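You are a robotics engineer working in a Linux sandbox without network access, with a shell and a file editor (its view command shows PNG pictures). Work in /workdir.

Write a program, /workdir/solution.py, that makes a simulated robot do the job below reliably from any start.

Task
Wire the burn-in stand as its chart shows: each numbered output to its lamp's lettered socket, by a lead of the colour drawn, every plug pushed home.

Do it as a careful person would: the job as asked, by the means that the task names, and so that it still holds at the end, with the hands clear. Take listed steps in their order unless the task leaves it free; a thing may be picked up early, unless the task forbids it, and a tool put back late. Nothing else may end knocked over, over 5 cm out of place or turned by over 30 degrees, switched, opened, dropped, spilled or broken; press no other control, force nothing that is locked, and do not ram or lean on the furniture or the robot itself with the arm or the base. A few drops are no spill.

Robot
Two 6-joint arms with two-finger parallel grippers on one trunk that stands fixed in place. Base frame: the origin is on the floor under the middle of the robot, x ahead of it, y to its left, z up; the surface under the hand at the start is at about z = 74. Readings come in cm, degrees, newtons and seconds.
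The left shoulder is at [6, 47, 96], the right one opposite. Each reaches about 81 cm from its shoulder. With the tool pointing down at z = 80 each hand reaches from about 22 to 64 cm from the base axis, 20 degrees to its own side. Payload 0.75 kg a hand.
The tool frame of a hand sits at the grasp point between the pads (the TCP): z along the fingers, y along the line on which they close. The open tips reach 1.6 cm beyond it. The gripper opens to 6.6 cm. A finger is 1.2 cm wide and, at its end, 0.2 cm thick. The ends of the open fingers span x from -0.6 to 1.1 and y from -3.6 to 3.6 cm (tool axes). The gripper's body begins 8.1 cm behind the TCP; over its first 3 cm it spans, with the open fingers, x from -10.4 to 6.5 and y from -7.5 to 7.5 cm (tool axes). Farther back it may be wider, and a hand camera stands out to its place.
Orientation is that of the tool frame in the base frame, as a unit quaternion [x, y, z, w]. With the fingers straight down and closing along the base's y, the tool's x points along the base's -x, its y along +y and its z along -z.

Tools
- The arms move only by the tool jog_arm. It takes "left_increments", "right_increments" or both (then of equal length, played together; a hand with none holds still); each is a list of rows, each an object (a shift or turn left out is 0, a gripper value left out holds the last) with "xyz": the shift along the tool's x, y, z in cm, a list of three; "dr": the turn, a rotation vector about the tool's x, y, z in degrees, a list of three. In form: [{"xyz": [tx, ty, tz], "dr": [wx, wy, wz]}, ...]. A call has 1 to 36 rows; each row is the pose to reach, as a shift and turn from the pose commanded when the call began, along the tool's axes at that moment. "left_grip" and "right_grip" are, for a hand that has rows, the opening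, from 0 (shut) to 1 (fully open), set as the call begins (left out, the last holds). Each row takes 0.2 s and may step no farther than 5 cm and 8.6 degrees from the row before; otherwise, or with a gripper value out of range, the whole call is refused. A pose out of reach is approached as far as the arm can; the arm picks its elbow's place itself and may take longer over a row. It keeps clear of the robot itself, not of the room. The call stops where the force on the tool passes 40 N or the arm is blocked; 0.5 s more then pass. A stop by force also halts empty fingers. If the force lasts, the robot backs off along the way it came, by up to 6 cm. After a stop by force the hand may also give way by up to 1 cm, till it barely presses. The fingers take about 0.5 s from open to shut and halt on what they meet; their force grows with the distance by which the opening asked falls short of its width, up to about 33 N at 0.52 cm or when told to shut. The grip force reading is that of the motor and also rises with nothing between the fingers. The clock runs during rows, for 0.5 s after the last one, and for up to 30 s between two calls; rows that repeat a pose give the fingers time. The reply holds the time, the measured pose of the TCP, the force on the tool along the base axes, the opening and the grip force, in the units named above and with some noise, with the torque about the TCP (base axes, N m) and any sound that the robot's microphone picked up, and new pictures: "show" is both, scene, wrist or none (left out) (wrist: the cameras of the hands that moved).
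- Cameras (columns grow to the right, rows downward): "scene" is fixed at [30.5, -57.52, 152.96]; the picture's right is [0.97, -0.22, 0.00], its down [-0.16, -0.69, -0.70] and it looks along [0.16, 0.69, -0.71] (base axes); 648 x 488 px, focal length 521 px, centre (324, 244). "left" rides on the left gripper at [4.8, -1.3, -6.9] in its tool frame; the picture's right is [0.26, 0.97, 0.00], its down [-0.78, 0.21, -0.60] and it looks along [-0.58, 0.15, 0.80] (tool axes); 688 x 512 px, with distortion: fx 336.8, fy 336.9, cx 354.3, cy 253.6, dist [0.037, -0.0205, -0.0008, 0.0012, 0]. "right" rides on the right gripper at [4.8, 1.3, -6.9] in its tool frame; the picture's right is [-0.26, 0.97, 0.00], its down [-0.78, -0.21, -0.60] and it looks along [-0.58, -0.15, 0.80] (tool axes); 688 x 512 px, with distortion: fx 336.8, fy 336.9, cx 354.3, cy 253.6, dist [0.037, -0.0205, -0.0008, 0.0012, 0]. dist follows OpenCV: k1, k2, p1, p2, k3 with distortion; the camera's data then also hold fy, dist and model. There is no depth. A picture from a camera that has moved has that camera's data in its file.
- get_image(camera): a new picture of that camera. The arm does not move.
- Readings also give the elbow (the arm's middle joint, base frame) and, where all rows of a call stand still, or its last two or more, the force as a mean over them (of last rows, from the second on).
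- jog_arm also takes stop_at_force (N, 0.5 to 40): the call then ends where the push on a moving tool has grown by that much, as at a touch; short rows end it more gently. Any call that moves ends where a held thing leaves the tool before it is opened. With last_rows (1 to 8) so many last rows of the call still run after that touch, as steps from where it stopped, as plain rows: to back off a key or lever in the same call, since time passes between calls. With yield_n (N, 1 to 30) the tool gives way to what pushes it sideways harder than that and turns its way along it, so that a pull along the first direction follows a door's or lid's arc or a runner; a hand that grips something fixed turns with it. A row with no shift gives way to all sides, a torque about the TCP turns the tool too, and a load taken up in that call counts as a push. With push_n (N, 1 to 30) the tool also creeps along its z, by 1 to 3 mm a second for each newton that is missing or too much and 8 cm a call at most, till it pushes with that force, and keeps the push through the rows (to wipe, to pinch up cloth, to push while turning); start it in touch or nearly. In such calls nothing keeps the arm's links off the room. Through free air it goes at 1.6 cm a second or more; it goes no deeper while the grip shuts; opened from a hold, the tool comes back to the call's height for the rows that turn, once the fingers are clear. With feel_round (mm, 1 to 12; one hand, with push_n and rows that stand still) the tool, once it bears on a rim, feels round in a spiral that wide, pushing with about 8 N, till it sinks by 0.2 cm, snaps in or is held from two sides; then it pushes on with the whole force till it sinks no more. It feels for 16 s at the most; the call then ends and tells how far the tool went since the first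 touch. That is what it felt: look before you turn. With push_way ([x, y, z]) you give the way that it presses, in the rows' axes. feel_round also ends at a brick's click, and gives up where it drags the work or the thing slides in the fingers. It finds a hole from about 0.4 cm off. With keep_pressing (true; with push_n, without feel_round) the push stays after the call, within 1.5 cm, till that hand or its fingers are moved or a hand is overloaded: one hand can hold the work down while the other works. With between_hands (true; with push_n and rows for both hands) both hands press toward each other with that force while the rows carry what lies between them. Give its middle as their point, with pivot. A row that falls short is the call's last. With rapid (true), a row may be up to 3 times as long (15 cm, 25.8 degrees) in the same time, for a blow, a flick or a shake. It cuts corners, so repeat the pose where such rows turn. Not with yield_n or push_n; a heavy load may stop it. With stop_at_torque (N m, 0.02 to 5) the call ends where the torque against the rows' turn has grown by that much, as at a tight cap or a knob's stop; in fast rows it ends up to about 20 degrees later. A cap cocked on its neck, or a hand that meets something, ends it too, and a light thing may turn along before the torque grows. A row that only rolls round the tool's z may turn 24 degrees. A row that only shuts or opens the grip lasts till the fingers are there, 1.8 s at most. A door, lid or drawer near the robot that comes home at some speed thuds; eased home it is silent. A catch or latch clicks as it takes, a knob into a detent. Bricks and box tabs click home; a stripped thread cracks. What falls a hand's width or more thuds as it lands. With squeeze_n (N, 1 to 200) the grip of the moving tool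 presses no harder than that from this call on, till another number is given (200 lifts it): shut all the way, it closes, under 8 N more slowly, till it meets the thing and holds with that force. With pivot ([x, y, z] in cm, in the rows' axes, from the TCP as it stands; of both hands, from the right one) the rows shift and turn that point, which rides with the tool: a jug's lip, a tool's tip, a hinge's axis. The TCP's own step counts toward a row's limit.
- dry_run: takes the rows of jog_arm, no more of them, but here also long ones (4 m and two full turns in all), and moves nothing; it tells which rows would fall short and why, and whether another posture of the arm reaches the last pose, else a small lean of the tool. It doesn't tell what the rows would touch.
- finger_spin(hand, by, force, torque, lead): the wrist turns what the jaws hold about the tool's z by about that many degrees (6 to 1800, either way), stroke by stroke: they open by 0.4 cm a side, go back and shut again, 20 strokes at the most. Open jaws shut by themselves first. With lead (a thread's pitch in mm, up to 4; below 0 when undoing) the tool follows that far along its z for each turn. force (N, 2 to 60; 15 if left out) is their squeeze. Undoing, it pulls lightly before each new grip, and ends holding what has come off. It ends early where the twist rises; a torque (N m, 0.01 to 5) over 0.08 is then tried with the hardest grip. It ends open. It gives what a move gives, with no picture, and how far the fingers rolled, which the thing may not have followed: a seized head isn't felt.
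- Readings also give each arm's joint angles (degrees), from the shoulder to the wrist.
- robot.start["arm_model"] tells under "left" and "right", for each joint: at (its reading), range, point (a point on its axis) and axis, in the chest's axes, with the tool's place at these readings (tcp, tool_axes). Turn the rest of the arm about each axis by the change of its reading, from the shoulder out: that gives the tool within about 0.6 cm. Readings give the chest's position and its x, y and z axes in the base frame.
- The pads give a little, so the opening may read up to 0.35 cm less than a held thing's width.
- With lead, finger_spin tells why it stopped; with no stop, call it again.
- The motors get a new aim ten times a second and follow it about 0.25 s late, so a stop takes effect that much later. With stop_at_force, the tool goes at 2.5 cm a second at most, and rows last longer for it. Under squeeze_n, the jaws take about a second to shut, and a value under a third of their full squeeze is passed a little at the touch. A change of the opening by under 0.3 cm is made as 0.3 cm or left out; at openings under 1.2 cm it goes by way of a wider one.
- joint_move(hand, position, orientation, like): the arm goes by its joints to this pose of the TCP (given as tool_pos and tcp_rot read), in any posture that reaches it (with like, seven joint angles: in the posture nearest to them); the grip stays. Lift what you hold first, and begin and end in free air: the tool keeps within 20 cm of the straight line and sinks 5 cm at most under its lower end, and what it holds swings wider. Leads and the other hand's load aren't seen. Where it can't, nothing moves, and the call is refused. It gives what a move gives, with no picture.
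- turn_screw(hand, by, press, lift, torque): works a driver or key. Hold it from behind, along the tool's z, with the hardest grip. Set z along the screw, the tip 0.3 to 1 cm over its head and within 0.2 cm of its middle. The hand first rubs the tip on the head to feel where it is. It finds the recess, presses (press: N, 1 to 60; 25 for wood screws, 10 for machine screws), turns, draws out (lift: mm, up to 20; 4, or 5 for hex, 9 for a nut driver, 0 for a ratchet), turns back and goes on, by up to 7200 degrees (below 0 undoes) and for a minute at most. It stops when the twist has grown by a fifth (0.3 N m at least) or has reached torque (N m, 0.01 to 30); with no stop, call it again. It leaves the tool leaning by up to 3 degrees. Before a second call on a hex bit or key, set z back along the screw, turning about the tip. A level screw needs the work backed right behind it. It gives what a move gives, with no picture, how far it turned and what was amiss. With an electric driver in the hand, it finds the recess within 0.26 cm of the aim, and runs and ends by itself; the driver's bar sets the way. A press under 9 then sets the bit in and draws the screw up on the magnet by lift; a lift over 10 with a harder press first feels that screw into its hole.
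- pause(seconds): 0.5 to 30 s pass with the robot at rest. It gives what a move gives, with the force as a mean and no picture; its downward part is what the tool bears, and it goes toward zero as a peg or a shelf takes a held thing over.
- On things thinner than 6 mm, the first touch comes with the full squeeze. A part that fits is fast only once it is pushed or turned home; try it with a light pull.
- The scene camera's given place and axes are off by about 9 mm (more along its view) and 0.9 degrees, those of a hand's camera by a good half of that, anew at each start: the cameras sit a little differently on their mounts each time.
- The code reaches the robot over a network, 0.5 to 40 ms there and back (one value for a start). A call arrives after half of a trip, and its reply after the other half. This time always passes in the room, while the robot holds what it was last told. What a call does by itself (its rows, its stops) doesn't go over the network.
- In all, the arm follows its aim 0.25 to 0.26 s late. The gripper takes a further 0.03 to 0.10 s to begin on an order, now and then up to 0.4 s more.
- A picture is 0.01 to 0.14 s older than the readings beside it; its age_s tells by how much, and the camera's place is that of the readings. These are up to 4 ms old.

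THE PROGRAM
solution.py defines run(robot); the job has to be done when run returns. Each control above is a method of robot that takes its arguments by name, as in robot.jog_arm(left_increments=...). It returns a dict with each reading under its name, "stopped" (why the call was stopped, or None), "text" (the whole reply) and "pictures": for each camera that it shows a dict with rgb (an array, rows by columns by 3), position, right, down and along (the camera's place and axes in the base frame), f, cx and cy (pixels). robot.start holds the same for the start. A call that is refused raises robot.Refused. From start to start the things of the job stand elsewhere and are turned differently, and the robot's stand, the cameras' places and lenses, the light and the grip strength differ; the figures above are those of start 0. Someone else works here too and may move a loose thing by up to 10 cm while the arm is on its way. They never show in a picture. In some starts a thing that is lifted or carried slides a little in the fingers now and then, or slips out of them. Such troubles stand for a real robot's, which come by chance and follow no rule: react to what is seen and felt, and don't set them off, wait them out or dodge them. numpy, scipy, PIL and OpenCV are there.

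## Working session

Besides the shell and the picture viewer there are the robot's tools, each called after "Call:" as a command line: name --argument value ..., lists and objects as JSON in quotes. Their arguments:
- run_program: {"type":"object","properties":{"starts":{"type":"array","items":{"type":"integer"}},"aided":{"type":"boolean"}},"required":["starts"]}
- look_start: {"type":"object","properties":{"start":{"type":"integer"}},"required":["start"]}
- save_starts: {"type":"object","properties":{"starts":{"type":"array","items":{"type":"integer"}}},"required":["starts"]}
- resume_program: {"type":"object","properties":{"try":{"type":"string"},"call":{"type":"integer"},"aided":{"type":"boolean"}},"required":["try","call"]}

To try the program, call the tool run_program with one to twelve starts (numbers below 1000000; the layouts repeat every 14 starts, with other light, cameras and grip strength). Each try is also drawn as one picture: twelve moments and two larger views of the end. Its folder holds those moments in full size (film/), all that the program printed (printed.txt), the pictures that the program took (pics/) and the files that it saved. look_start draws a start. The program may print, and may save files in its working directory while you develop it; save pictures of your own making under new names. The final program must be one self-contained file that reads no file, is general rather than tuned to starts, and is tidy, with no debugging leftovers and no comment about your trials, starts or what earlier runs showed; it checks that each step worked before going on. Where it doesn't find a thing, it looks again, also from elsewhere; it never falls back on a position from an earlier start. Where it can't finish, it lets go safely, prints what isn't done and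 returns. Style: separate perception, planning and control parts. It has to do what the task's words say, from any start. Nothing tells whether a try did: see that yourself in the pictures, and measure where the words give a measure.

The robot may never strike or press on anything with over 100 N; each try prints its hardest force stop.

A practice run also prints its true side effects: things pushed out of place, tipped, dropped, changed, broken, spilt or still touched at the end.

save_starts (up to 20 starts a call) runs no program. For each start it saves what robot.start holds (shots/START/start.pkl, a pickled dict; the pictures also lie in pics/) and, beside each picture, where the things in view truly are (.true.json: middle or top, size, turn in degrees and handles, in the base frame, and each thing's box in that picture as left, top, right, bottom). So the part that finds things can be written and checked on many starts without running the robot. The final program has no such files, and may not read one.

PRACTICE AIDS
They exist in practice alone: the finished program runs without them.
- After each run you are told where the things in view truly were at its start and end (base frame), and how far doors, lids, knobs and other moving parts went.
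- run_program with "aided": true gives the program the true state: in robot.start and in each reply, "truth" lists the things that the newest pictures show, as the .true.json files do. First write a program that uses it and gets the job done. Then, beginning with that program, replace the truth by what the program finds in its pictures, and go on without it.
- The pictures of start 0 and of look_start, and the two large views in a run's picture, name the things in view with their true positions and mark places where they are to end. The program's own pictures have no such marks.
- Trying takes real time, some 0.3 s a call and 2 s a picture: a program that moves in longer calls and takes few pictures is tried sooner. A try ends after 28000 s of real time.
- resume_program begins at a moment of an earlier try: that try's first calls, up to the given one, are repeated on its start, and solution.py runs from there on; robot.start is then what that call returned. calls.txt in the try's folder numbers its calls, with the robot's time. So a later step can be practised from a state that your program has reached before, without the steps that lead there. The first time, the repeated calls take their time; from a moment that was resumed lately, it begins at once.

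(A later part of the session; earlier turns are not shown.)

```bash
cd /workdir && cat src/d_plan.py src/e_arm.py
```

```text
# ---------------------------------------------------------------- planning

STAND_OFF = 3.5
CARRY_HEIGHT = 10.5
LEANS = (28, 22, 35, 42, 16, 48)
ROLLS = (0, 12, 22)
# The strip of the table, in the stand's frame, on which leads may be put down.
TABLE_STRIP = (-22.5, -8.0)
# Limits that keep an arm off the robot's trunk: least x of the fingers and of the hand, and most bend of the elbow.
TRUNK_LIMITS = (27.5, 18.5, 146.0)
# A grip that costs more than this is not worth trying.
HINDERED = 2.6


class Grip:
    """How the fingers take a plug: how far forward, how wide they open, and how much higher than usual."""

    def __init__(self, forward=0.0, opening=2.5, raised=0.0):
        self.forward, self.opening, self.raised = forward, opening, raised
        self.cost = abs(forward) + (2.5 - opening) + 3 * raised

    def hold(self, lean):
        """The tool's pose in the plug's frame; the fingertips end just above the plug's underside."""
        rotation = hand_rotation(0, lean)
        corner = FINGER_CORNERS[0] * [1, 0, 1]
        return pose(rotation, np.array([self.forward - 0.35, 0, 0.2 + self.raised - BODY_HALF[2]]) - rotation @ corner)

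    def hindrance(self, balls):
        """How much the balls, given in the plug's frame, are in the way of the fingers as they come down, shut and lift."""
        x, y, z, radius = balls[:, 0] - self.forward, np.abs(balls[:, 1]), balls[:, 2], balls[:, 3]
        margin = radius + 0.12
        rise = np.max([0 * x, 1.1 * (-0.35 - x - margin), 6 * (x - 0.6 - margin), 3 * (y - self.opening / 2 - 0.2 - margin)], 0)
        depth = z + radius - (0.2 + self.raised - BODY_HALF[2] + rise)
        beside = ramp(depth, -0.05, 0.2) * np.interp(rise, (0.3, 1.5, 6), (1, 0.25, 0)) * (y + margin > BODY_HALF[1])
        overhead = (z > 0.55) * ramp(np.abs(balls[:, 0] - 0.2), 2.7, 2.0) * ramp(y, self.opening / 2 + 0.5, self.opening / 2)
        return np.max(np.maximum(beside, overhead), initial=0)


GRIPS = [Grip(forward, opening, raised) for raised in (0.0, 0.4) for opening in (2.5, 1.95) for forward in (0.0, 0.3, -0.45)]
CORD_GRIP = Grip(opening=2.0, raised=-0.25)


def cord_balls(cord):
    points = ndimage.zoom(cord, (3, 1), order=1) if len(cord) > 1 else np.zeros((0, 3))
    return np.column_stack([points, np.full(len(points), CORD_RADIUS)])


def body_balls(plug):
    return np.column_stack([apply(plug.frame, np.outer([-1.8, -0.7, 0, 0.7, 1.9], [1, 0, 0])), [0.4, 0.7, 0.7, 0.7, 0.25]])


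def obstacles(plugs):
    """Balls, each a place and a radius, that cover these plugs and their halves of the cords."""
    cords = [cord_balls(plug.cord[:len(plug.cord) // 2 + 1]) for plug in plugs if plug.cord is not None]
    return np.vstack([np.zeros((0, 4))] + [body_balls(plug) for plug in plugs] + cords)


def stand_balls(stand):
    """Balls that line the front and the ends of the stand."""
    inside = STAND_HALF_WIDTH - 0.5
    rim = [(0.5, y) for y in np.linspace(-inside, inside, 60)] + [(x, y) for x in np.arange(1.5, 9) for y in (-inside, inside)]
    points = apply(stand, [(x, y, z) for x, y in rim for z in (-1.5, STAND_PROFILE[0][1] - 0.5)])
    return np.column_stack([points, np.full(len(points), 0.5)])


def seen_from(frame, balls):
    return np.column_stack([apply(inverse(frame), balls[:, :3]), balls[:, 3]])


def crowding(balls, frame, low, high):
    """How many of the balls reach into a box of a frame."""
    balls = seen_from(frame, balls)
    return ((balls[:, :3] + balls[:, 3:] > low) & (balls[:, :3] - balls[:, 3:] < high)).all(1).sum()


def grip_costs(balls, plug, failures):
    """What each grip on a plug costs. balls: the other leads; failures: places and grips that went wrong."""
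    failed = [grip for place, grip in failures if np.linalg.norm(place - plug.centre) < 2.0]
    balls = seen_from(levelled(plug.frame), np.vstack([balls, cord_balls(plug.cord[3:]), body_balls(plug.mate)]))
    return {grip: grip.cost + 4 * grip.hindrance(balls) + 2 * failed.count(grip) + len(failed) for grip in GRIPS}


def finger_gap(hold):
    """How far the fingers stay from the stand's face when a plug that is held like this is home."""
    edge = apply(hold, FINGER_EDGE)
    return BODY_HALF[0] - np.interp([0, FACE_ABOVE_SOCKET], edge[:, 2], edge[:, 0]).max()


def is_secure(hold):
    """Whether the fingertips still have a good part of a plug's body between them."""
    x, _, z = apply(hold, FINGER_CORNERS).T
    return z.min() < 0.3 and x.max() > -0.7 and x.min() < 0.7


def seated_pose(stand, socket, gap=0.0, roll=0.0):
    """A plug's pose before a socket, with this gap between its body and the stand."""
    return stand @ pose(turn([roll, 0, 0]), socket_point(*socket) - [BODY_HALF[0] + gap, 0, 0])


def pin_miss(stand, socket, frame):
    """Where a plug's pin is, in the stand's axes, from where it is when the plug is home."""
    return apply(inverse(seated_pose(stand, socket)) @ frame, [PIN_TIP, 0, 0]) - [PIN_TIP, 0, 0]


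def socket_at(stand, frame):
    """The socket that a plug with this frame is in, or None."""
    return next((socket for socket in np.ndindex(2, COLUMNS) if (np.abs(pin_miss(stand, socket, frame)) < [1.5, 0.6, 0.6]).all()), None)


def levelled(frame):
    """A plug's pose without its roll, which the fingers undo."""
    return pose(plug_rotation(heading_of(frame[:3, 0]), np.degrees(np.arcsin(frame[2, 0]))), frame[:3, 3])


def at_height(frame, height):
    return shifted(frame, [0, 0, height - frame[2, 3]])


def hand_clearance(stand, tool):
    """Height of the hand, less its fingers, above the table and the stand."""
    points = apply(inverse(stand) @ tool, HAND_POINTS)
    floor = np.full(len(points), -OUTPUT_HEIGHT)
    for front, height in STAND_PROFILE:
        floor[(points[:, 0] > front - 0.8) & (np.abs(points[:, 1]) < STAND_HALF_WIDTH + 1)] = height
    return (points[:, 2] - floor).min()


def trunk_cost(tool, angles):
    """Grows where the hand or the folded arm comes too near the robot's trunk."""
    fingers, hand, elbow = TRUNK_LIMITS
    return 1.5 * max(0, fingers - tool[0, 3], hand - apply(tool, HAND_POINTS)[:, 0].min(), 0.2 * (angles[2] - elbow))


def route_cost(arm, stand, tools):
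    """How awkward it is to take the tool straight from pose to pose, and the posture to start in; inf if it can't be done."""
    path = [arm.posture(tools[0])]
    if path[0] is None or arm.posture(tools[-1]) is None:
        return np.inf, None
    cramp = trunk_cost(tools[0], path[0])
    for start, end in zip(tools, tools[1:]):
        step = difference(end, start)
        count = int(max(np.linalg.norm(step[:3]) / 4, np.linalg.norm(step[3:]) / 8)) + 1
        for share in np.arange(1, count + 1) / count:
            tool = moved(start, step * share)
            path.append(arm.solve(tool, path[-1]))
            if path[-1] is None or arm.chain.margin(path[-1]) < 7 or path[-1][4] < 6 or path[-1][2] < 20 or hand_clearance(stand, tool) < 1.5:
                return np.inf, None
            cramp = max(cramp, trunk_cost(tool, path[-1]))
    path = np.array(path)
    stretch = 0.15 * max(0, 14 - path[:, 4].min()) + 0.2 * max(0, 16 - path[-1, 4]) + 0.08 * max(0, 40 - path[:, 2].min())
    return cramp + stretch, path[0]


class Transfer:
    """A way to take a plug somewhere: the arm, its grip and hold, and the plug's last poses."""

    def __init__(self, stand, frame, arm, grip, hold, way, cost, socket=None, roll=0.0):
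        self.stand, self.frame, self.arm, self.grip, self.hold, self.way = stand, frame, arm, grip, hold, way
        self.cost, self.socket, self.roll, self.posture = cost, socket, roll, None

    def approach(self, frame):
        """Tool poses on the way down to a plug with this frame; the last is the grasp, kept off the table."""
        tool = frame @ self.hold
        lowest = apply(tool, FINGER_CORNERS)[:, 2].min()
        grasp = shifted(tool, [0, 0, max(0, table_height(self.stand) + 0.2 + self.grip.raised - lowest)])
        back = unit(grasp[:3, 0] * [1, 1, 0])
        return [shifted(lifted(grasp, above), back * behind) for behind, above in ((2, 13), (1.5, 4.5), (0, 1.7), (0, 0))]

    def carry(self, frame):
        """The plug's poses from this one on: out of its socket if it is in one, up, over the other leads, and down."""
        places = [frame @ pose(position=[-STAND_OFF, 0, 0])] if socket_at(self.stand, frame) else []
        start, end = (places or [frame])[0], self.way[0]
        height = table_height(self.stand) + CARRY_HEIGHT
        if np.linalg.norm((end - start)[:2, 3]) < 2.5:
            height = max(start[2, 3], end[2, 3]) + 0.5
        return places + [at_height(start, max(height, start[2, 3] + 0.5)), at_height(end, height)] + self.way

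    def route(self):
        tools, places = self.approach(self.frame), self.carry(self.frame)
        if self.socket is not None:
            places.append(seated_pose(self.stand, self.socket, -0.5, self.roll))
        return tools + [place @ inverse(self.frame) @ tools[-1] for place in places]


class Tow(Transfer):
    """A way to drag a lead over the table by its cord. The frame is that of a plug that would lie where the cord is taken."""

    def carry(self, frame):
        return [shifted(frame, [0, 0, 0.8]), shifted(self.way[0], [0, 0, 0.8]), shifted(self.way[0], [0, 0, 0.4])]


class Push(Transfer):
    """A way to push home a plug that is in its socket already."""

    def carry(self, frame):
        return []


def easiest(transfers):
    """The cheapest of the transfers that its arm can make, or None."""
    best = None
    for transfer in sorted(transfers, key=lambda transfer: transfer.cost):
        if best is not None and best.cost < transfer.cost + 0.2:
            break
        cost, transfer.posture = route_cost(transfer.arm, transfer.stand, transfer.route())
        transfer.cost += cost
        if transfer.cost < (np.inf if best is None else best.cost):
            best = transfer
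    return best


def descent_shift(balls, stand, socket):
    """From the stand-off before a socket to the clearest place to come down."""
    ready = seated_pose(stand, socket, STAND_OFF)
    shifts = [stand[:3, :3] @ [-back, aside, 0] for back in (0, 4) for aside in (0, -3.5, 3.5)]
    return min(shifts, key=lambda shift: np.linalg.norm(shift) + crowding(balls, shifted(ready, shift), [-2.3, -1.2, -0.7], [2.6, 1.2, CARRY_HEIGHT]))


def plan_insertion(arms, stand, frame, costs, socket, descent=np.zeros(3)):
    """The easiest transfer of a plug straight to a socket, or None. costs: what each grip costs."""
    transfers, present = [], socket_at(stand, frame)
    kind = Push if present == socket else Transfer
    for lean, roll, arm in itertools.product(LEANS, ROLLS, arms):
        grip = min((grip for grip in costs if finger_gap(grip.hold(lean)) > 0.45), key=costs.get)
        cost, roll = costs[grip] + 0.06 * abs(lean - LEANS[0]) + 0.05 * roll, -SIDES[arm.side] * roll
        ready = seated_pose(stand, socket, STAND_OFF, roll)
        start = frame if present is None else pose(ready[:3, :3], frame[:3, 3])
        transfers.append(kind(stand, start, arm, grip, grip.hold(lean), [shifted(ready, descent), ready], cost, socket, roll))
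    return easiest(transfers)


def resting_places(balls, stand, near, tried):
    """Poses for a plug on the table: first those that are clear, near a point and not among the places tried."""
    places = []
    for x, y in itertools.product(stand[0, 3] + TABLE_STRIP[1] - np.arange(0, 13, 3), near[1] + np.arange(-20, 21, 2.5)):
        spot = np.array([x, y, table_height(stand) + BODY_HALF[2] + 0.1])
        crowd = crowding(balls, pose(position=spot), [-2.5, -2, -1], [3, 2, CARRY_HEIGHT])
        cost = (0.25 * np.linalg.norm((spot - near)[:2]) + min(0.5 * crowd, 4 + 0.1 * crowd)
                + 3 * sum(np.linalg.norm(spot - old) < 3.5 for old in tried))
        places += [(cost + 0.02 * abs(heading), pose(plug_rotation(heading), spot)) for heading in (0, -30, 30)]
    return sorted(places, key=lambda place: place[0])


def plan_relocation(arms, stand, balls, plug, costs, socket, tried):
    """A transfer of a plug to a place on the table from which it can be taken to its socket, or at least toward it."""
    frame, grip, best = levelled(plug.frame), min(costs, key=costs.get), None
    holds = [(0.04 * abs(lean - LEANS[0]), grip.hold(lean)) for lean in (28, 16, 38, 0)]
    holds += [(1.5, pose(turn([0, 0, 180])) @ grip.hold(lean)) for lean in (0, -16)]
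    for place_cost, place in resting_places(balls, stand, seated_pose(stand, socket, 9)[:3, 3], tried)[:150]:
        if best is not None and best[0] < place_cost + 0.6:
            break
        too_far = plug.mate.socket is not None and np.linalg.norm(apply(place, [BOOT_END, 0, 0]) - plug.mate.tail) > CORD_LENGTH - 7
        if too_far or np.abs(difference(place, frame) / [3, 3, 3, 25, 25, 25]).max() < 1:
            continue
        transfer = easiest([Transfer(stand, frame, arm, grip, hold, [place], cost) for cost, hold in holds for arm in arms])
        if transfer is None:
            continue
        sprung = place @ pose(turn([0, 0, 35 * np.sign(place[1, 3] - plug.mate.centre[1])]))
        onward = [plan_insertion(arms, stand, lying, {grip: grip.cost for grip in GRIPS}, socket) for lying in (place, sprung)]
        cost = place_cost + 0.3 * transfer.cost + sum(6 if way is None else 0.5 * way.cost for way in onward)
        if best is None or cost < best[0]:
            best = cost, transfer
    if best is not None:
        best[1].cost += costs[grip]
        return best[1]
    return None


def towed(plug, index, goal):
    """Where a plug ends when a point of its cord is dragged to a goal, taking the cord for a string."""
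    length = 0.9 * CORD_LENGTH * index / (len(plug.cord) - 1)
    length = max(length, np.linalg.norm(plug.tail - plug.cord[index]))
    gap = (plug.tail - goal) * [1, 1, 0]
    if np.linalg.norm(gap) < length + 1:
        return levelled(plug.frame)
    return pose(plug_rotation(heading_of(gap)), goal + unit(gap) * (length - BOOT_END))


def exposure_cost(balls, stand, frame):
    """Grows with what lies over a plug with this frame and its cord, with how far under it the plug is, and with what lies beside it."""
    over = crowding(balls, frame, [-9, -1.8, 1.5], [3.2, 1.8, CARRY_HEIGHT])
    beside = crowding(balls, frame, [-1.5, -2, -1], [1.5, 2, 1.5])
    depth = max(0, frame[0, 3] - stand[0, 3] + 17)
    return min(2.0 * over, 5 + 0.6 * depth) + min(0.4 * beside, 2.5 + 0.05 * beside) + 0.01 * abs(heading_of(frame[:3, 0]))


def plan_tow(arms, stand, balls, plug, tried):
    """A way to drag a lead by its cord so that its loose plugs come to lie in the clear, or None."""
    cord, last, options = plug.cord, len(plug.cord) - 1, []
    ends = [end for end in (plug, plug.mate) if end.socket is None]
    for index in range(3, last - 2, 2):
        spot = cord[index] * [1, 1, 0] + [0, 0, max(cord[index, 2] - 0.4, table_height(stand)) + BODY_HALF[2]]
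        frame = pose(plug_rotation(heading_of(cord[index - 1] - cord[index + 1])), spot)
< truncated lines 296-311 >
...e[:3, :3], goal)))
    for _, risk, frame, goal in sorted(options, key=lambda option: option[0])[:80]:
        holds = [(0.1 * abs(lean - 8), pose(turn([0, 0, sense])) @ CORD_GRIP.hold(lean)) for sense in (0, 180) for lean in (8, 20, -10)]
        tow = easiest([Tow(stand, frame, arm, CORD_GRIP, hold, [goal], cost) for cost, hold in holds for arm in arms])
        if tow is not None and tow.cost < 2.5:
            note("  tow", round(_, 1), round(risk, 1), frame[:3, 3], goal[:3, 3])  # dev
            tow.cost = 1.5 * risk
            return tow
    return None


def line_sockets(line):
    return (0, line[0]), (1, line[1])


def assign_leads(stand, lines, leads):
    """Pairs lines of the chart with leads of their colour, so that the leads travel little."""
    pairs = []
    for colour in range(len(COLOURS)):
        own_lines, own_leads = [line for line in lines if line[2] == colour], [lead for lead in leads if lead.colour == colour]
        if own_lines and own_leads:
            wanted = [sum(seated_pose(stand, socket)[1, 3] for socket in line_sockets(line)) for line in own_lines]
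            found = [lead.centre[1] + lead.mate.centre[1] for lead in own_leads]
            pairs += [(own_lines[i], own_leads[j]) for i, j in zip(*linear_sum_assignment(np.subtract.outer(wanted, found) ** 2))]
    return pairs


def order_cost(stand, line, lead, lines, leads):
    """How much it would hinder the rest to wire this line now: leads on top go first, and so does all that its cord would cover."""
    low, high = sorted(line[:2])
    cost = 3.0 * min(lead.covered + lead.mate.covered, 2) + 2.5 * sum(low < output < high for output, _, _ in lines) + 0.3 * low
    for other in leads:
        if other is not lead and not (other.trapped or other.mate.trapped):
            x, y, _ = apply(inverse(stand), [other.centre, other.mate.centre]).T
            cost += 3.0 * ((x > -13) & (y > socket_point(0, high)[1] - 2.5) & (y < socket_point(0, low)[1] + 2.5)).any()
    return cost


def first_choices(stand, line, lead):
    """Either plug of a loose lead may go first, to the socket on its own side, but not across its mate; with the costs."""
    sockets = sorted(line_sockets(line), key=lambda socket: socket[1])
    plugs = sorted((lead, lead.mate), key=lambda plug: -plug.centre[1])
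    beyond = [side * (plug.mate.centre[1] - seated_pose(stand, socket)[1, 3]) for side, plug, socket in zip((1, -1), plugs, sockets)]
    return [(socket[0] + np.clip(1.5 * (far + 3), 0, 12), plug, socket) for far, plug, socket in zip(beyond, plugs, sockets)]


def choices(stand, chart, plugs):
    """What could be done next: the cost, the line of the chart, the plug and its socket. A lead that is begun goes first."""
    taken = {plug.socket for plug in plugs}
    paired = [plug for plug in plugs if plug.mate is not None]
    found = []
    for plug in paired:
        if plug.socket is not None and plug.mate.socket is None:
            alone = all(other.doubt < SURE for other in plugs if other.colour == plug.colour and other not in (plug, plug.mate))
            cost = -10 + (0 if alone else np.clip(plug.doubt - SURE, 0, 20))
            found += [(cost, plug.line, plug.mate, socket) for socket in line_sockets(plug.line) if socket not in taken]
    lines = [line for line in chart if taken.isdisjoint(line_sockets(line))]
    leads = [plug for plug in paired if plug.socket is None and plug.mate.socket is None and plug.centre[1] > plug.mate.centre[1]]
    for line, lead in assign_leads(stand, lines, leads):
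        line_cost = order_cost(stand, line, lead, lines, leads) + np.clip(lead.doubt - SURE, 0, 6)
        found += [(line_cost + cost, line, plug, socket) for cost, plug, socket in first_choices(stand, line, lead)]
    return found + [(40, plug.line, plug, plug.socket) for plug in paired if plug.proud]


def plan_move(arms, stand, plugs, plug, socket, failures, tried, tows):
    """The next move that brings a plug to its socket or nearer to that, or None. tows: how often its lead has been towed."""
    balls, lying = obstacles([other for other in plugs if other not in (plug, plug.mate)]), socket_at(stand, plug.frame) is None
    costs = grip_costs(np.vstack([balls, stand_balls(stand)]) if lying else balls, plug, failures)
    move = plan_insertion(arms, stand, levelled(plug.frame), costs, socket, descent_shift(balls, stand, socket))
    if not isinstance(move, Push) and (move is None or move.cost > min(costs.values()) + 3.5):
        move = dearer(plan_relocation(arms, stand, balls, plug, costs, socket, tried), 3) or move
    if not lying:
        return move
    hindered = min(costs.values()) > HINDERED or plug.quality == 0
    risk, tow_cost = max(12 * hindered, 8 * plug.trapped, 6 * plug.mate.trapped), 5 + 1.5 * tows
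    move = dearer(move, risk)
    if move is None or (risk > 0 and tow_cost < move.cost):
        end = plug.mate if plug.mate.trapped and not (hindered or plug.trapped) else plug
        tow = dearer(plan_tow(arms, stand, balls, end, tried), tow_cost)
        if move is None or (tow is not None and tow.cost < move.cost):
            return tow
    return move


def dearer(transfer, extra):
    if transfer is not None:
        transfer.cost += extra
    return transfer


# ---------------------------------------------------------------- control

class Setback(Exception):
    """A step did not work out; the job looks again and goes on from what it sees."""


class Arm:
    """One arm, commanded by true poses: it makes up for joint offsets, friction and give."""

    # How far the command of a joint is ahead of its reading as it turns backward and forward.
    USUAL_LEADS = np.array([[-0.3, -1.6, -0.85, -0.4, -0.2, -0.3], [0.3, -0.4, 0.05, 0.3, 0.2, 0.3]])
    LEAD_RANGE = np.array([0.3, 0.8, 0.5, 0.6, 0.4, 0.5])
    # Newton metres for each degree that a joint gives.
    STIFFNESS = np.array([1.6, 4.6, 4.0, 1.3, 3.0, 1.0])
    MOST_SHOULDER_TORQUE = 10.0

    def __init__(self, robot, side, calibration):
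        self.robot, self.side, self.calibration = robot, side, calibration
        chest = pose(position=np.round(robot.start["chest position"], 1))
        self.chain = Chain(robot.start["arm_model"][side], chest)
        self.leads = self.USUAL_LEADS.copy()
        self.take(robot.start)
        self.command = self.read_angles.copy()
        self.in_step = False

    def take(self, reply):
        """Reads the arm's state, refining the coarse joint readings by the finer pose reading."""
        self.reply = reply
        coarse = np.array(reply[self.side + "_joint angles"], float)[self.chain.used]
        tool, jacobian = self.chain.jacobian(coarse)
        weights = np.r_[[1 / 0.01] * 3, [1 / 0.05] * 3]
        system = np.vstack([jacobian * weights[:, None], np.eye(6) / 0.04])
        error = np.r_[difference(read_tool(reply, self.side), tool) * weights, np.zeros(6)]
        self.read_angles = coarse + np.linalg.lstsq(system, error, rcond=None)[0]

    @property
    def angles(self):
        return self.read_angles + self.calibration.offsets(self.side)

    @property
    def tool(self):
        return self.tool_at(self.angles)

    @property
    def lead(self):
        return self.command - self.read_angles

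    @property
    def opening(self):
        return self.reply[self.side + "_width"]

    @property
    def force(self):
        return np.array(self.reply.get(self.side + "_mean force", self.reply[self.side + "_wrist_force"]), float)

    @property
    def heard(self):
        return str(self.reply.get("heard") or "")

    def tool_at(self, angles):
        return self.chain.forward(angles)[0] @ self.calibration.finger_shift(self.side)

    def solve(self, tool, seed):
        return self.chain.solve(tool @ inverse(self.calibration.finger_shift(self.side)), seed)

    def reach(self, tool, seed):
        angles = self.solve(tool, seed)
        if angles is None:
            raise Setback("a pose is out of reach")
        return angles

    def posture(self, tool):
        return self.chain.posture(tool @ inverse(self.calibration.finger_shift(self.side)))

    def jump(self, posture):
        """Goes to a posture by the joints. The goal is absolute, so the robot's command is known afterwards."""
        command = posture - self.calibration.offsets(self.side) + self.USUAL_LEADS.mean(0)
        tool, like = self.chain.forward(command)[0], np.zeros(7)
        like[self.chain.used] = command
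        try:
            self.take(self.robot.joint_move(hand=self.side, position=tool[:3, 3].tolist(), like=like.tolist(),
                                            orientation=Rotation.from_matrix(tool[:3, :3]).as_quat().tolist()))
        except self.robot.Refused as refusal:
            raise Setback(f"a move was refused: {refusal}") from refusal
        self.command, self.in_step = command, True
        self.check()

    def send(self, commands, opening=None, **options):
        """Plays joint commands, given as the motors read them, as the rows of one call."""
        origin = inverse(self.chain.forward(self.command)[0])
        steps = [origin @ self.chain.forward(command)[0] for command in commands]
        options[self.side + "_increments"] = [{"xyz": step[:3, 3].tolist(), "dr": rotvec(step).tolist()} for step in steps]
        if opening is not None:
            options[self.side + "_grip"] = float(np.clip(opening / FULL_OPENING, 0, 1))
        try:
            self.take(self.robot.jog_arm(**options))
        except self.robot.Refused as refusal:
            raise Setback(f"a move was refused: {refusal}") from refusal
        self.command = np.array(commands[-1])
        self.check()

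    def check(self):
        """Raises a setback if the arm is not following its command."""
        if self.reply["stopped"] or "out of reach" in self.reply["text"] or np.abs(self.lead).max() > 12:
            self.command, self.in_step = self.read_angles.copy(), False
            raise Setback("the arm was stopped on its way")

    def play(self, commands, hold=1, **options):
        """Sends commands in calls and rows of lawful length."""
        rows, previous = [], self.command
        for command in list(commands) + [commands[-1]] * hold:
            step = difference(self.chain.forward(command)[0], self.chain.forward(previous)[0])
            count = int(max(np.linalg.norm(step[:3]) / 4.2, np.linalg.norm(step[3:]) / 7.5, np.abs(command - previous).max() / 10)) + 1
            rows += [previous + (command - previous) * (n + 1) / count for n in range(count)]
            previous = command
        for first in range(0, len(rows), 36):
            last = first + 36 >= len(rows)
            self.send(rows[first:first + 36], **{name: value for name, value in options.items() if last or name != "show"})

    def follow(self, path, free=True, **options):
        """Goes through postures, leading each joint in the way that it turns. A free move teaches the leads."""
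        joints, offsets = np.arange(6), self.calibration.offsets(self.side)
        commands, previous, way = [], self.angles, np.zeros(6)
        for angles in path:
            turning = np.abs(angles - previous) > 0.04
            way, previous = np.where(turning, np.sign(angles - previous), way), np.where(turning, angles, previous)
            rest = np.clip(self.lead, *self.leads)
            commands.append(angles - offsets + np.where(way == 0, rest, self.leads[(way > 0).astype(int), joints]))
        self.play(commands, **options)
        if free:
            for joint in np.flatnonzero(way):
                self.leads[int(way[joint] > 0), joint] = self.lead[joint]
            self.leads = np.sort(np.clip(self.leads, self.USUAL_LEADS - self.LEAD_RANGE, self.USUAL_LEADS + self.LEAD_RANGE), 0)

    def move(self, *targets, pace=2.5, **options):
        """Takes the tool straight from pose to pose, easing in at the end."""
        start, path = self.tool, [self.angles]
        for target in targets:
            step = difference(target, start)
            count = int(np.ceil(max(np.linalg.norm(step[:3]) / pace, np.linalg.norm(step[3:]) / (3 * pace), 1)))
            easing = [0.35, 0.1, 0] if target is targets[-1] else [0]
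            for share in np.r_[np.arange(1, count), count - np.array(easing)] / count:
                path.append(self.reach(moved(start, step * share), path[-1]))
            start = target
        self.follow(path[1:], **options)

    def swing(self, goal, **options):
        """Goes to a posture through free air: the wrist's joints turn evenly while the fingertips go straight."""
        if not self.in_step or self.angles[4] < 3:
            upright = self.posture(pose(hand_rotation(0, 5), self.tool[:3, 3]))
            self.jump(goal if upright is None else upright)
        start, origin = self.angles, self.tool[:3, 3]
        shift = self.tool_at(goal)[:3, 3] - origin
        count = int(max(np.linalg.norm(shift) / 3.5, np.abs(goal - start).max() / 8)) + 1
        path = []
        for share in np.r_[np.arange(1, count), count - np.array([0.35, 0.1])] / count:
            angles = start + share * (goal - start)
            for _ in range(4):
                tool, jacobian = self.chain.jacobian(angles)
                miss, lever = origin + share * shift - tool[:3, 3], jacobian[:3, :3]
                angles[:3] += np.linalg.solve(lever.T @ lever + 0.003 * np.eye(3), lever.T @ miss)
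                angles[2] = max(angles[2], 20)
            path.append(angles)
        self.follow(path + [goal], **options)

    def press(self, tool, force, lead, rows=4, **options):
        """Aims at a pose and bears on it with a force, by bending each joint as far as that force needs.

        What would bend the soft first joint too far is made up for by a force sideways.
        """
        goal = self.reach(tool, self.angles)
        levers = np.degrees(self.chain.jacobian(goal)[1][:3]).T / 100
        torque = levers @ force
        torque += levers[:, 1] / levers[0, 1] * (np.clip(torque[0], -self.MOST_SHOULDER_TORQUE, self.MOST_SHOULDER_TORQUE) - torque[0])
        command = goal - self.calibration.offsets(self.side) + lead + torque / self.STIFFNESS
        self.play([self.command + (command - self.command) * (n + 1) / rows for n in range(rows)], hold=2, **options)

    def nudge(self, tool):
        """Adds to the command what the tool still lacks of a pose, as against a steady pull."""
        self.play([self.command + self.reach(tool, self.angles) - self.angles])

    def relax(self):
        """Takes the command back to where the tool is, so that it presses on nothing."""
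        self.press(self.tool, np.zeros(3), self.leads.mean(0), rows=2)

    def stay(self, rows=1, **options):
        self.send([self.command] * rows, **options)

    def view(self):
        """The newest picture of this hand's camera."""
        view = HandView(self.reply, self.side, self.chain)
        self.calibration.aim(view)
        return view
```

```bash
cd /workdir && cat src/f_job.py src/dev.py build.py
```

```text
# ---------------------------------------------------------------- the job

# Poses of the left hand for pictures of the sockets (x, y, z, heading, lean); the right hand's are mirrored.
CALIBRATION_POSES = ((34, 14, 96, 0, 30), (38, 26, 92, 15, 25), (42, 34, 84, 0, 25), (40, 22, 82, -25, 25), (40, 18, 86, 10, 40),
                     (40, 8, 88, -20, 35), (46, 14, 88, 0, 35), (38, 10, 94, 10, 10), (34, 14, 100, 0, 55))
CALIBRATION_SHIFTS = ((0, 0, 0), (-3, 6, 3), (-2, -5, 5))
# For each round of pictures of the table: how far to either side, and the hand's two poses in turn (x, heading, lean).
SURVEY_ROUNDS = ((43, ((31, 0, -18), (38, 0, 5))), (47, ((36, -30, -5), (30, 25, 0))))
PUSHES = (2, 7, 13, 19, 25, 31, 37)
# A plug that has backed out of its socket by this much is pushed home again.
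BACKED_OUT = 0.14
MOST_MOVES = 60


class Job:
    def __init__(self, robot):
        self.robot = robot  # dev
        self.calibration = Calibration()
        self.arms = {side: Arm(robot, side, self.calibration) for side in SIDES}
        self.parked = set()
        self.chart = None
        self.snapped = {}
        self.plugs = []
        self.failed_grips = []
        self.tried_spots = []
        self.seated_gaps = {}
        self.delays, self.tows, self.pushes = Counter(), Counter(), Counter()

    @property
    def stand(self):
        return self.calibration.stand

    def park(self, side):
        if side not in self.parked:
            arm = self.arms[side]
            arm.swing(arm.posture(pose(hand_rotation(0, 0), [28, 38 * SIDES[side], 104])), opening=FULL_OPENING)
            self.parked.add(side)

    def use(self, side):
        """The arm of that side, with the other one out of its way."""
        for other in SIDES.keys() - {side}:
            self.park(other)
        self.parked.discard(side)
        return self.arms[side]

    def look_from(self, side, tool):
        """A list with the picture from that pose, or an empty one if the hand doesn't get there."""
        posture = self.arms[side].posture(tool)
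        if posture is not None:
            with suppress(Setback):
                arm = self.use(side)
                arm.swing(posture, opening=FULL_OPENING, show="wrist")
                return [arm.view()]
        note("NO LOOK", side, tool[:3, 3], posture)  # dev
        return []

    def calibrate(self):
        """Finds the stand, the arms' offsets and the chart, with more pictures from other places if need be."""
        views = []
        for shift in CALIBRATION_SHIFTS:
            for (side, sign), (x, y, z, heading, lean) in itertools.product(SIDES.items(), CALIBRATION_POSES):
                views += self.look_from(side, pose(hand_rotation(sign * heading, lean), np.add([x, y, z], shift) * [1, sign, 1]))
            if self.calibration.fit(views):
                self.chart = read_chart(views, self.stand)
                note("calibrated", self.calibration.place, round(self.calibration.fit_rms, 2), [self.calibration.seen[c] for c in range(8)], "".join("%d%d%d " % l for l in self.chart or ()))  # dev
                keep("cal", (self.calibration.place, self.calibration.errors))  # dev
            if self.chart is not None:
                break

    def survey(self, reach, poses):
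        """Pictures from above, all along the stand."""
        places = list(enumerate(self.stand[1, 3] + np.linspace(-reach, reach, 14)))
        views = []
        for side in sorted(SIDES, key=lambda side: side in self.parked):
            own = [(n, y) for n, y in places if (y > 0) == (side == "left")]
            for n, y in sorted(own, key=lambda place: abs(place[1])):
                x, heading, lean = poses[n % 2]
                views += self.look_from(side, pose(hand_rotation(SIDES[side] * heading, lean), [x, y, self.calibration.table + 21]))
        return views

    def read_table(self, views, gaps):
        """Finds all plugs and cords; True if they add up to the chart's leads. A plug in a wrong socket counts as loose."""
        table, (x, y) = self.calibration.table, self.stand[:2, 3]
        counts = [2 * sum(line[2] == colour for line in self.chart) for colour in range(len(COLOURS))]
        seated = [Plug(line[2], seated_pose(self.stand, socket), socket=socket, line=line)
                  for socket, line in self.snapped.items() if gaps[socket] < 0.6]
        for plug in seated:
            first_gap = self.seated_gaps.setdefault(plug.socket, gaps[plug.socket])
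            plug.proud = gaps[plug.socket] > first_gap + BACKED_OUT and self.pushes[plug.socket] < 3
        self.plugs = seated + find_plugs(views, [x - 35, y - 56, table], [x + 6, y + 56], seated)
        pair_plugs(views, self.plugs, table, counts)
        self.plugs += hidden_mates(views, self.plugs, table, counts)
        for plug in reversed(seated):
            if is_miswired(plug, seated):
                note("MISWIRED", plug.socket, plug.mate.socket)  # dev
                del self.snapped[plug.socket]
                plug.socket, plug.line, plug.proud = None, None, False
                break
        mark_covered(views, self.plugs)
        keep("survey", (len(self.robot.log), len(views), [(p.colour, p.frame, p.quality, p.socket, p.cord, p.doubt) for p in self.plugs]))  # dev
        note("survey", len(self.robot.log), len(views), "seated", len(seated), "of", len(self.snapped), "loose", "".join(f" {COLOURS[p.colour][0]}{p.centre[1]:.0f}{'T' * p.trapped}{'c' * p.covered}{'V' * int(p.quality == 0)}{'?%.0f' % p.doubt if p.doubt > SURE else ''}" for p in sorted(self.plugs[len(seated):], key=lambda p: -p.centre[1])), [(p.socket, round(min(p.doubt, 999))) for p in seated if p.doubt > SURE], [("proud", p.socket, round(gaps[p.socket] - self.seated_gaps[p.socket], 2)) for p in seated if p.proud], "t", self.robot.log[-1][2]["time"])  # dev
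        return len(seated) == len(self.snapped) and len(self.plugs) == sum(counts) and all(plug.doubt < 2 * SURE for plug in self.plugs)

    def see(self):
        """Looks at the table, and again from elsewhere if that leaves doubt."""
        views = self.survey(*SURVEY_ROUNDS[0])
        gaps = {socket: standing_out(views, line[2], seated_pose(self.stand, socket)) for socket, line in self.snapped.items()}
        if not self.read_table(views, gaps):
            self.read_table(views + self.survey(*SURVEY_ROUNDS[1]), gaps)

    def descend(self, arm, grasp, leeway):
        """Lowers the open fingers in small steps, so that they don't bear down on anything."""
        for above in (0.9, 0.5, 0.2, 0):
            arm.move(lifted(grasp, above), pace=0.45, free=above > 0.4)
            height, touching = arm.tool[2, 3] - grasp[2, 3], arm.force[2] > 4
            note(" down", above, difference(grasp, arm.tool), arm.force)  # dev
            if height > (leeway if touching else leeway + above + 0.35):
                raise Setback("something is in the way of the fingers")
            if touching:
                break

    def pick(self, transfer, colour):
        """Looks closely at a plug and grips it; returns its pose in the tool frame."""
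        arm, frame, views = transfer.arm, transfer.frame, []
        for stage in (1, 2):
            arm.move(transfer.approach(frame)[stage], pace=2.0 / stage, show="wrist")
            views.append(arm.view())
            seen, match, area = fit_body(views, colour, frame, [0.5, 0.5, 0.2, 3, 4, 6])
            if stage == 2 and np.linalg.norm((seen - frame)[:3, 3]) > 0.35:
                seen, match, area = fit_body(views[1:], colour, frame, [0.5, 0.5, 0.02, 3, 4, 6])
            note(" approach", stage, difference(seen, transfer.frame), round(match, 2), round(area, 1), "z", round(seen[2, 3] - self.calibration.table, 2))  # dev
            if match < 0.6:
                raise Setback("the plug is no longer where it was")
            frame = levelled(seen) @ inverse(levelled(frame)) @ frame
        self.descend(arm, transfer.approach(frame)[-1], 0.12)
        held = inverse(arm.tool) @ frame
        arm.stay(4, opening=0)
        note(" shut", arm.opening)  # dev
        if abs(arm.opening - GRIPPED_WIDTH) > 0.1:
            raise Setback("the fingers did not close on the plug alone")
        held[1, 3] = 0
        return held

    def see_held(self, arm, colour, held):
        """The pose of the gripped plug in the tool frame, as the newest picture shows it."""
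        if arm.opening < GRIPPED_WIDTH - 0.2:
            raise Setback("the plug has left the fingers")
        seen, match, area = fit_body([arm.view()], colour, arm.tool @ held, [0.3, 0.1, 0.3, 1, 10, 1])
        hold = inverse(seen) @ arm.tool
        note(" held", difference(inverse(held) @ inverse(hold), np.eye(4)), round(match, 2), round(area, 1), arm.opening, "tips", apply(hold, FINGER_CORNERS)[:, ::2].ravel(), "gap", round(finger_gap(hold), 2))  # dev
        if match < 0.65 or not is_secure(hold):
            raise Setback("the plug has slid in the fingers")
        return inverse(hold)

    def carry(self, transfer, held, **options):
        """Takes what is gripped along its way, but not against a snagged cord."""
        arm = transfer.arm
        places = transfer.carry(arm.tool @ held)
        if socket_at(self.stand, arm.tool @ held):
            arm.move(places.pop(0) @ inverse(held), pace=0.5, free=False)
        arm.move(*[place @ inverse(held) for place in places], pace=1.5, stop_at_force=12, free=False, **options)

    def line_up(self, transfer, colour, held):
        """Brings the pin before the socket, moving forward only so that the joints' play stays taken up."""
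        arm, socket = transfer.arm, transfer.socket
        aim = socket_shift(arm.view(), self.stand, socket)
        stand = self.stand if aim is None else shifted(self.stand, aim)

        def before(gap):
            return seated_pose(stand, socket, gap, transfer.roll) @ inverse(held)

        def miss():
            return np.linalg.norm(pin_miss(stand, socket, arm.tool @ held)[1:])

        for leeway, nudges in ((0.16, 0), (0.2, 0), (0.25, 4)):
            arm.move(before(2.3), pace=0.6, show="wrist")
            held = self.see_held(arm, colour, held)
            if finger_gap(inverse(held)) < 0.15 or hand_clearance(stand, before(0)) < 0.6:
                raise Setback("the plug can't be pushed home as it is held")
            for gap in (1.8, 1.35):
                arm.move(before(gap), pace=0.3)
            note(" near", pin_miss(stand, socket, arm.tool @ held), arm.lead, aim)  # dev
            for _ in range(nudges):
                if miss() > leeway:
                    arm.nudge(before(1.35))
                    note(" nudged", pin_miss(stand, socket, arm.tool @ held), arm.lead, arm.force)  # dev
            if miss() < leeway:
                return stand, held
            if miss() > 1.3:
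                break
            arm.move(before(STAND_OFF), pace=0.8)
        raise Setback("something holds the plug off its socket")

    def push_home(self, transfer, stand, held):
        """Slides the pin in and pushes ever harder; True once the plug has snapped in."""
        arm, socket, lead = transfer.arm, transfer.socket, transfer.arm.lead
        gap, snapped = -pin_miss(stand, socket, arm.tool @ held)[0], False
        with suppress(Setback):
            for force in PUSHES:
                goal = seated_pose(stand, socket, max(0.0, gap - (0.6 if force < 5 else 0.25)), transfer.roll)
                arm.press(goal @ inverse(held), force * stand[:3, 0], lead)
                miss = pin_miss(stand, socket, arm.tool @ held)
                note(" push", force, miss, arm.force, arm.heard, "call", len(self.robot.log) - 1)  # dev
                gap, snapped = -miss[0], "snap" in arm.heard
                if snapped:
                    arm.press(seated_pose(stand, socket, -0.15, transfer.roll) @ inverse(held), force * stand[:3, 0], lead, rows=2)
                    note(" push on", pin_miss(stand, socket, arm.tool @ held), arm.force, arm.heard)  # dev
                if snapped or (gap > 0.8 and force > 10) or (gap > 0.5 and np.linalg.norm(miss[1:]) > 0.4 + 0.02 * force):
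                    break
        snapped = snapped or "snap" in arm.heard
        with suppress(Setback):
            arm.relax()
        return snapped

    def insert(self, transfer, colour, held):
        arm = transfer.arm
        for _ in range(3):
            stand, held = self.line_up(transfer, colour, self.see_held(arm, colour, held))
            if self.push_home(transfer, stand, held):
                return
            arm.move(seated_pose(stand, transfer.socket, STAND_OFF, transfer.roll) @ inverse(held), pace=0.6, free=False, show="wrist")
        raise Setback("the plug would not go in")

    def lay_down(self, transfer, plug, held, near):
        """Puts a gripped plug on a clear place of the table near a point."""
        arm = transfer.arm
        frame = arm.tool @ held
        balls = obstacles([other for other in self.plugs if other not in (plug, plug.mate)])
        for _, place in resting_places(balls, self.stand, near, [])[:40]:
            way = Transfer(self.stand, frame, arm, transfer.grip, inverse(held), [place], 0)
            if route_cost(arm, self.stand, [lying @ inverse(held) for lying in way.carry(frame)])[0] < np.inf:
                self.carry(way, held)
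                break

    def take_plug(self, transfer, plug):
        """Takes a plug to its socket or resting place; if that fails on the way, lays it down."""
        self.failed_grips.append((plug.centre, transfer.grip))
        held, refuge = self.pick(transfer, plug.colour), plug.centre
        try:
            self.carry(transfer, held, show="none" if transfer.socket is None else "wrist")
            self.failed_grips.pop()
            if transfer.socket is not None:
                refuge = transfer.way[-1][:3, 3]
                self.insert(transfer, plug.colour, held)
        except Setback:
            note(" failed:", __import__("sys").exception())  # dev
            if transfer.arm.opening > GRIPPED_WIDTH - 0.2:
                self.lay_down(transfer, plug, held, refuge)
            raise

    def push_again(self, push, plug):
        self.pushes[push.socket] += 1
        self.failed_grips.append((plug.centre, push.grip))
        self.push_home(push, self.stand, self.pick(push, plug.colour))
        self.failed_grips.pop()

    def take_cord(self, tow):
        arm = tow.arm
        self.tried_spots.append(tow.frame[:3, 3])
        _, near, over, grasp = tow.approach(tow.frame)
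        arm.move(near, over, pace=1.5)
        self.descend(arm, grasp, 0.4)
        arm.stay(4, opening=0)
        note(" cord", arm.opening, arm.reply[arm.side + "_grip_force"])  # dev
        self.carry(tow, inverse(grasp) @ tow.frame)

    def withdraw(self, arm, opening):
        """Lets go and rises: first along the fingers, then up and away from the stand, or else straight up."""
        with suppress(Setback):
            arm.stay(2, opening=opening)
        tool = arm.tool
        clear = shifted(lifted(tool, 2), -tool[:3, 2])
        height = max(3, self.calibration.table + 16 - tool[2, 3])
        for back in (min(-1, self.stand[0, 3] - 8 - tool[0, 3]), 0):
            with suppress(Setback):
                return arm.move(clear, shifted(tool, [back, 0, height]))

    def plan(self):
        """The best move, with its line of the chart and its plug; None if there is none."""
        best = None
        options = [(cost + self.delays[line], line, plug, socket) for cost, line, plug, socket in choices(self.stand, self.chart, self.plugs)]
        for cost, line, plug, socket in sorted(options, key=lambda option: option[0]):
            if best is not None and best[0] < cost + 0.3:
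                break
            move = plan_move(self.arms.values(), self.stand, self.plugs, plug, socket, self.failed_grips, self.tried_spots, self.tows[line])
            note(" option", line, plug.centre, round(plug.heading), socket, "cost", round(cost, 1), move and (type(move).__name__, move.socket, round(move.cost, 1)))  # dev
            if move is not None and (best is None or cost + move.cost < best[0]):
                best = cost + move.cost, move, line, plug
        return best and best[1:]

    def make(self, move, line, plug):
        """Makes a move and leaves the hand empty and raised, whatever happens."""
        note("MOVE", line, COLOURS[plug.colour][0], plug.centre, round(plug.heading), "->", move.socket or (type(move).__name__, move.frame[:3, 3], move.way[-1][:3, 3], round(heading_of(move.way[-1][:3, 0]))), move.arm.side, "hold", rotvec(move.hold @ pose(hand_rotation(0, 0))).round(), "roll", move.roll, "grip", GRIPS.index(move.grip) if move.grip in GRIPS else "cord", "cost", round(move.cost, 1), "down", (move.way[0][:2, 3] - move.way[-1][:2, 3]).round(), "call", len(self.robot.log))  # dev
        arm = self.use(move.arm.side)
        arm.in_step = False
        arm.swing(move.posture, opening=move.grip.opening)
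        try:
            if isinstance(move, Tow):
                self.tows[line] += 1
                self.take_cord(move)
            elif isinstance(move, Push):
                self.push_again(move, plug)
            else:
                self.take_plug(move, plug)
        finally:
            self.withdraw(arm, move.grip.opening)
        if move.socket is None:
            self.tried_spots.append(move.way[-1][:3, 3])
            self.delays[line] += 1
        else:
            for record in (self.snapped, self.seated_gaps):
                record.pop(move.socket, None)
            self.snapped[move.socket] = line
            self.tried_spots.clear()

    def open_lines(self):
        """The lines of the chart that the newest pictures do not show wired, with both plugs home."""
        home = {plug.socket for plug in self.plugs if not plug.proud}
        return [line for line in self.chart if not home.issuperset(line_sockets(line))]

    def wire(self):
        """Looks, plans and moves in turn, till all lines are wired or nothing more can be done."""
        self.see()
        idle = 0
        for _ in range(MOST_MOVES):
            if not self.open_lines() or idle > 2:
                break
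            planned = self.plan()
            idle = idle + 1 if planned is None else 0
            if planned is not None:
                try:
                    self.make(*planned)
                except Setback:
                    note("SETBACK", __import__("sys").exception(), len(self.robot.log))  # dev
                    self.delays[planned[1]] += 3
            self.see()
            self.robot.save()  # dev

    def work(self):
        self.calibrate()
        if self.chart is None:
            print("Not done: the stand and its chart could not be made out, so nothing is wired.")
        else:
            self.wire()
            for output, lamp, colour in self.open_lines():
                print(f"Not done: the {COLOURS[colour]} lead from output {output + 1} to socket {'ABCDEFGH'[lamp]}.")
        for side in SIDES:
            with suppress(Setback):
                self.park(side)


def run(robot):
    robot = Rec(robot)  # dev
    try:  # dev
        Job(robot).work()
    finally:  # dev
        robot.save()  # dev


import pickle, time
np.set_printoptions(precision=2,suppress=True,linewidth=200)
KEPT=[]
def note(*a):
    with open('notes.txt','a') as f: print(*a,file=f)
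def keep(name,value):
    import copy; KEPT.append((name,copy.deepcopy(value)))
class Rec:
    """records all calls"""
    def __init__(s, robot):
        s._r=robot; s.start=robot.start; s.Refused=robot.Refused; s.log=[('start',{},s.strip(robot.start))]
    def strip(s,r):
        r=dict(r); r['pictures']={k:{a:b for a,b in p.items() if a!='rgb'} for k,p in r.get('pictures',{}).items()}; return r
    def __getattr__(s, name):
        f=getattr(s._r,name)
        def call(**kw):
            r=f(**kw); s.log.append((name,kw,s.strip(r)))
            if r.get('stopped'): note('   STOPPED',len(s.log)-1,r['stopped'][:150])
            if 'out of reach' in r.get('text',''): note('   REACH',len(s.log)-1,[l for l in r['text'].split('\n') if 'out of reach' in l])
            if r.get('heard') and r['heard']!='snap': note('   HEARD',len(s.log)-1,r['heard'])
            return r
        return call
    def save(s):
        note('  -- t',s.log[-1][2]['time'],len(s.log),'cpu',time.process_time())
        pickle.dump(s.log,open('log.pkl','wb')); pickle.dump(KEPT,open('kept.pkl','wb'))
import sys,glob,re
src=''.join(open(f).read() for f in sorted(glob.glob('/workdir/src/[a-z]_*.py')))
if 'final' in sys.argv:
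    src=''.join(l for l in src.splitlines(True) if not l.rstrip().endswith('# dev'))
else: src+=open('/workdir/src/dev.py').read()
compile(src,'solution.py','exec')
open('/workdir/solution.py','w').write(src); print(len(src.splitlines()),'lines')
```

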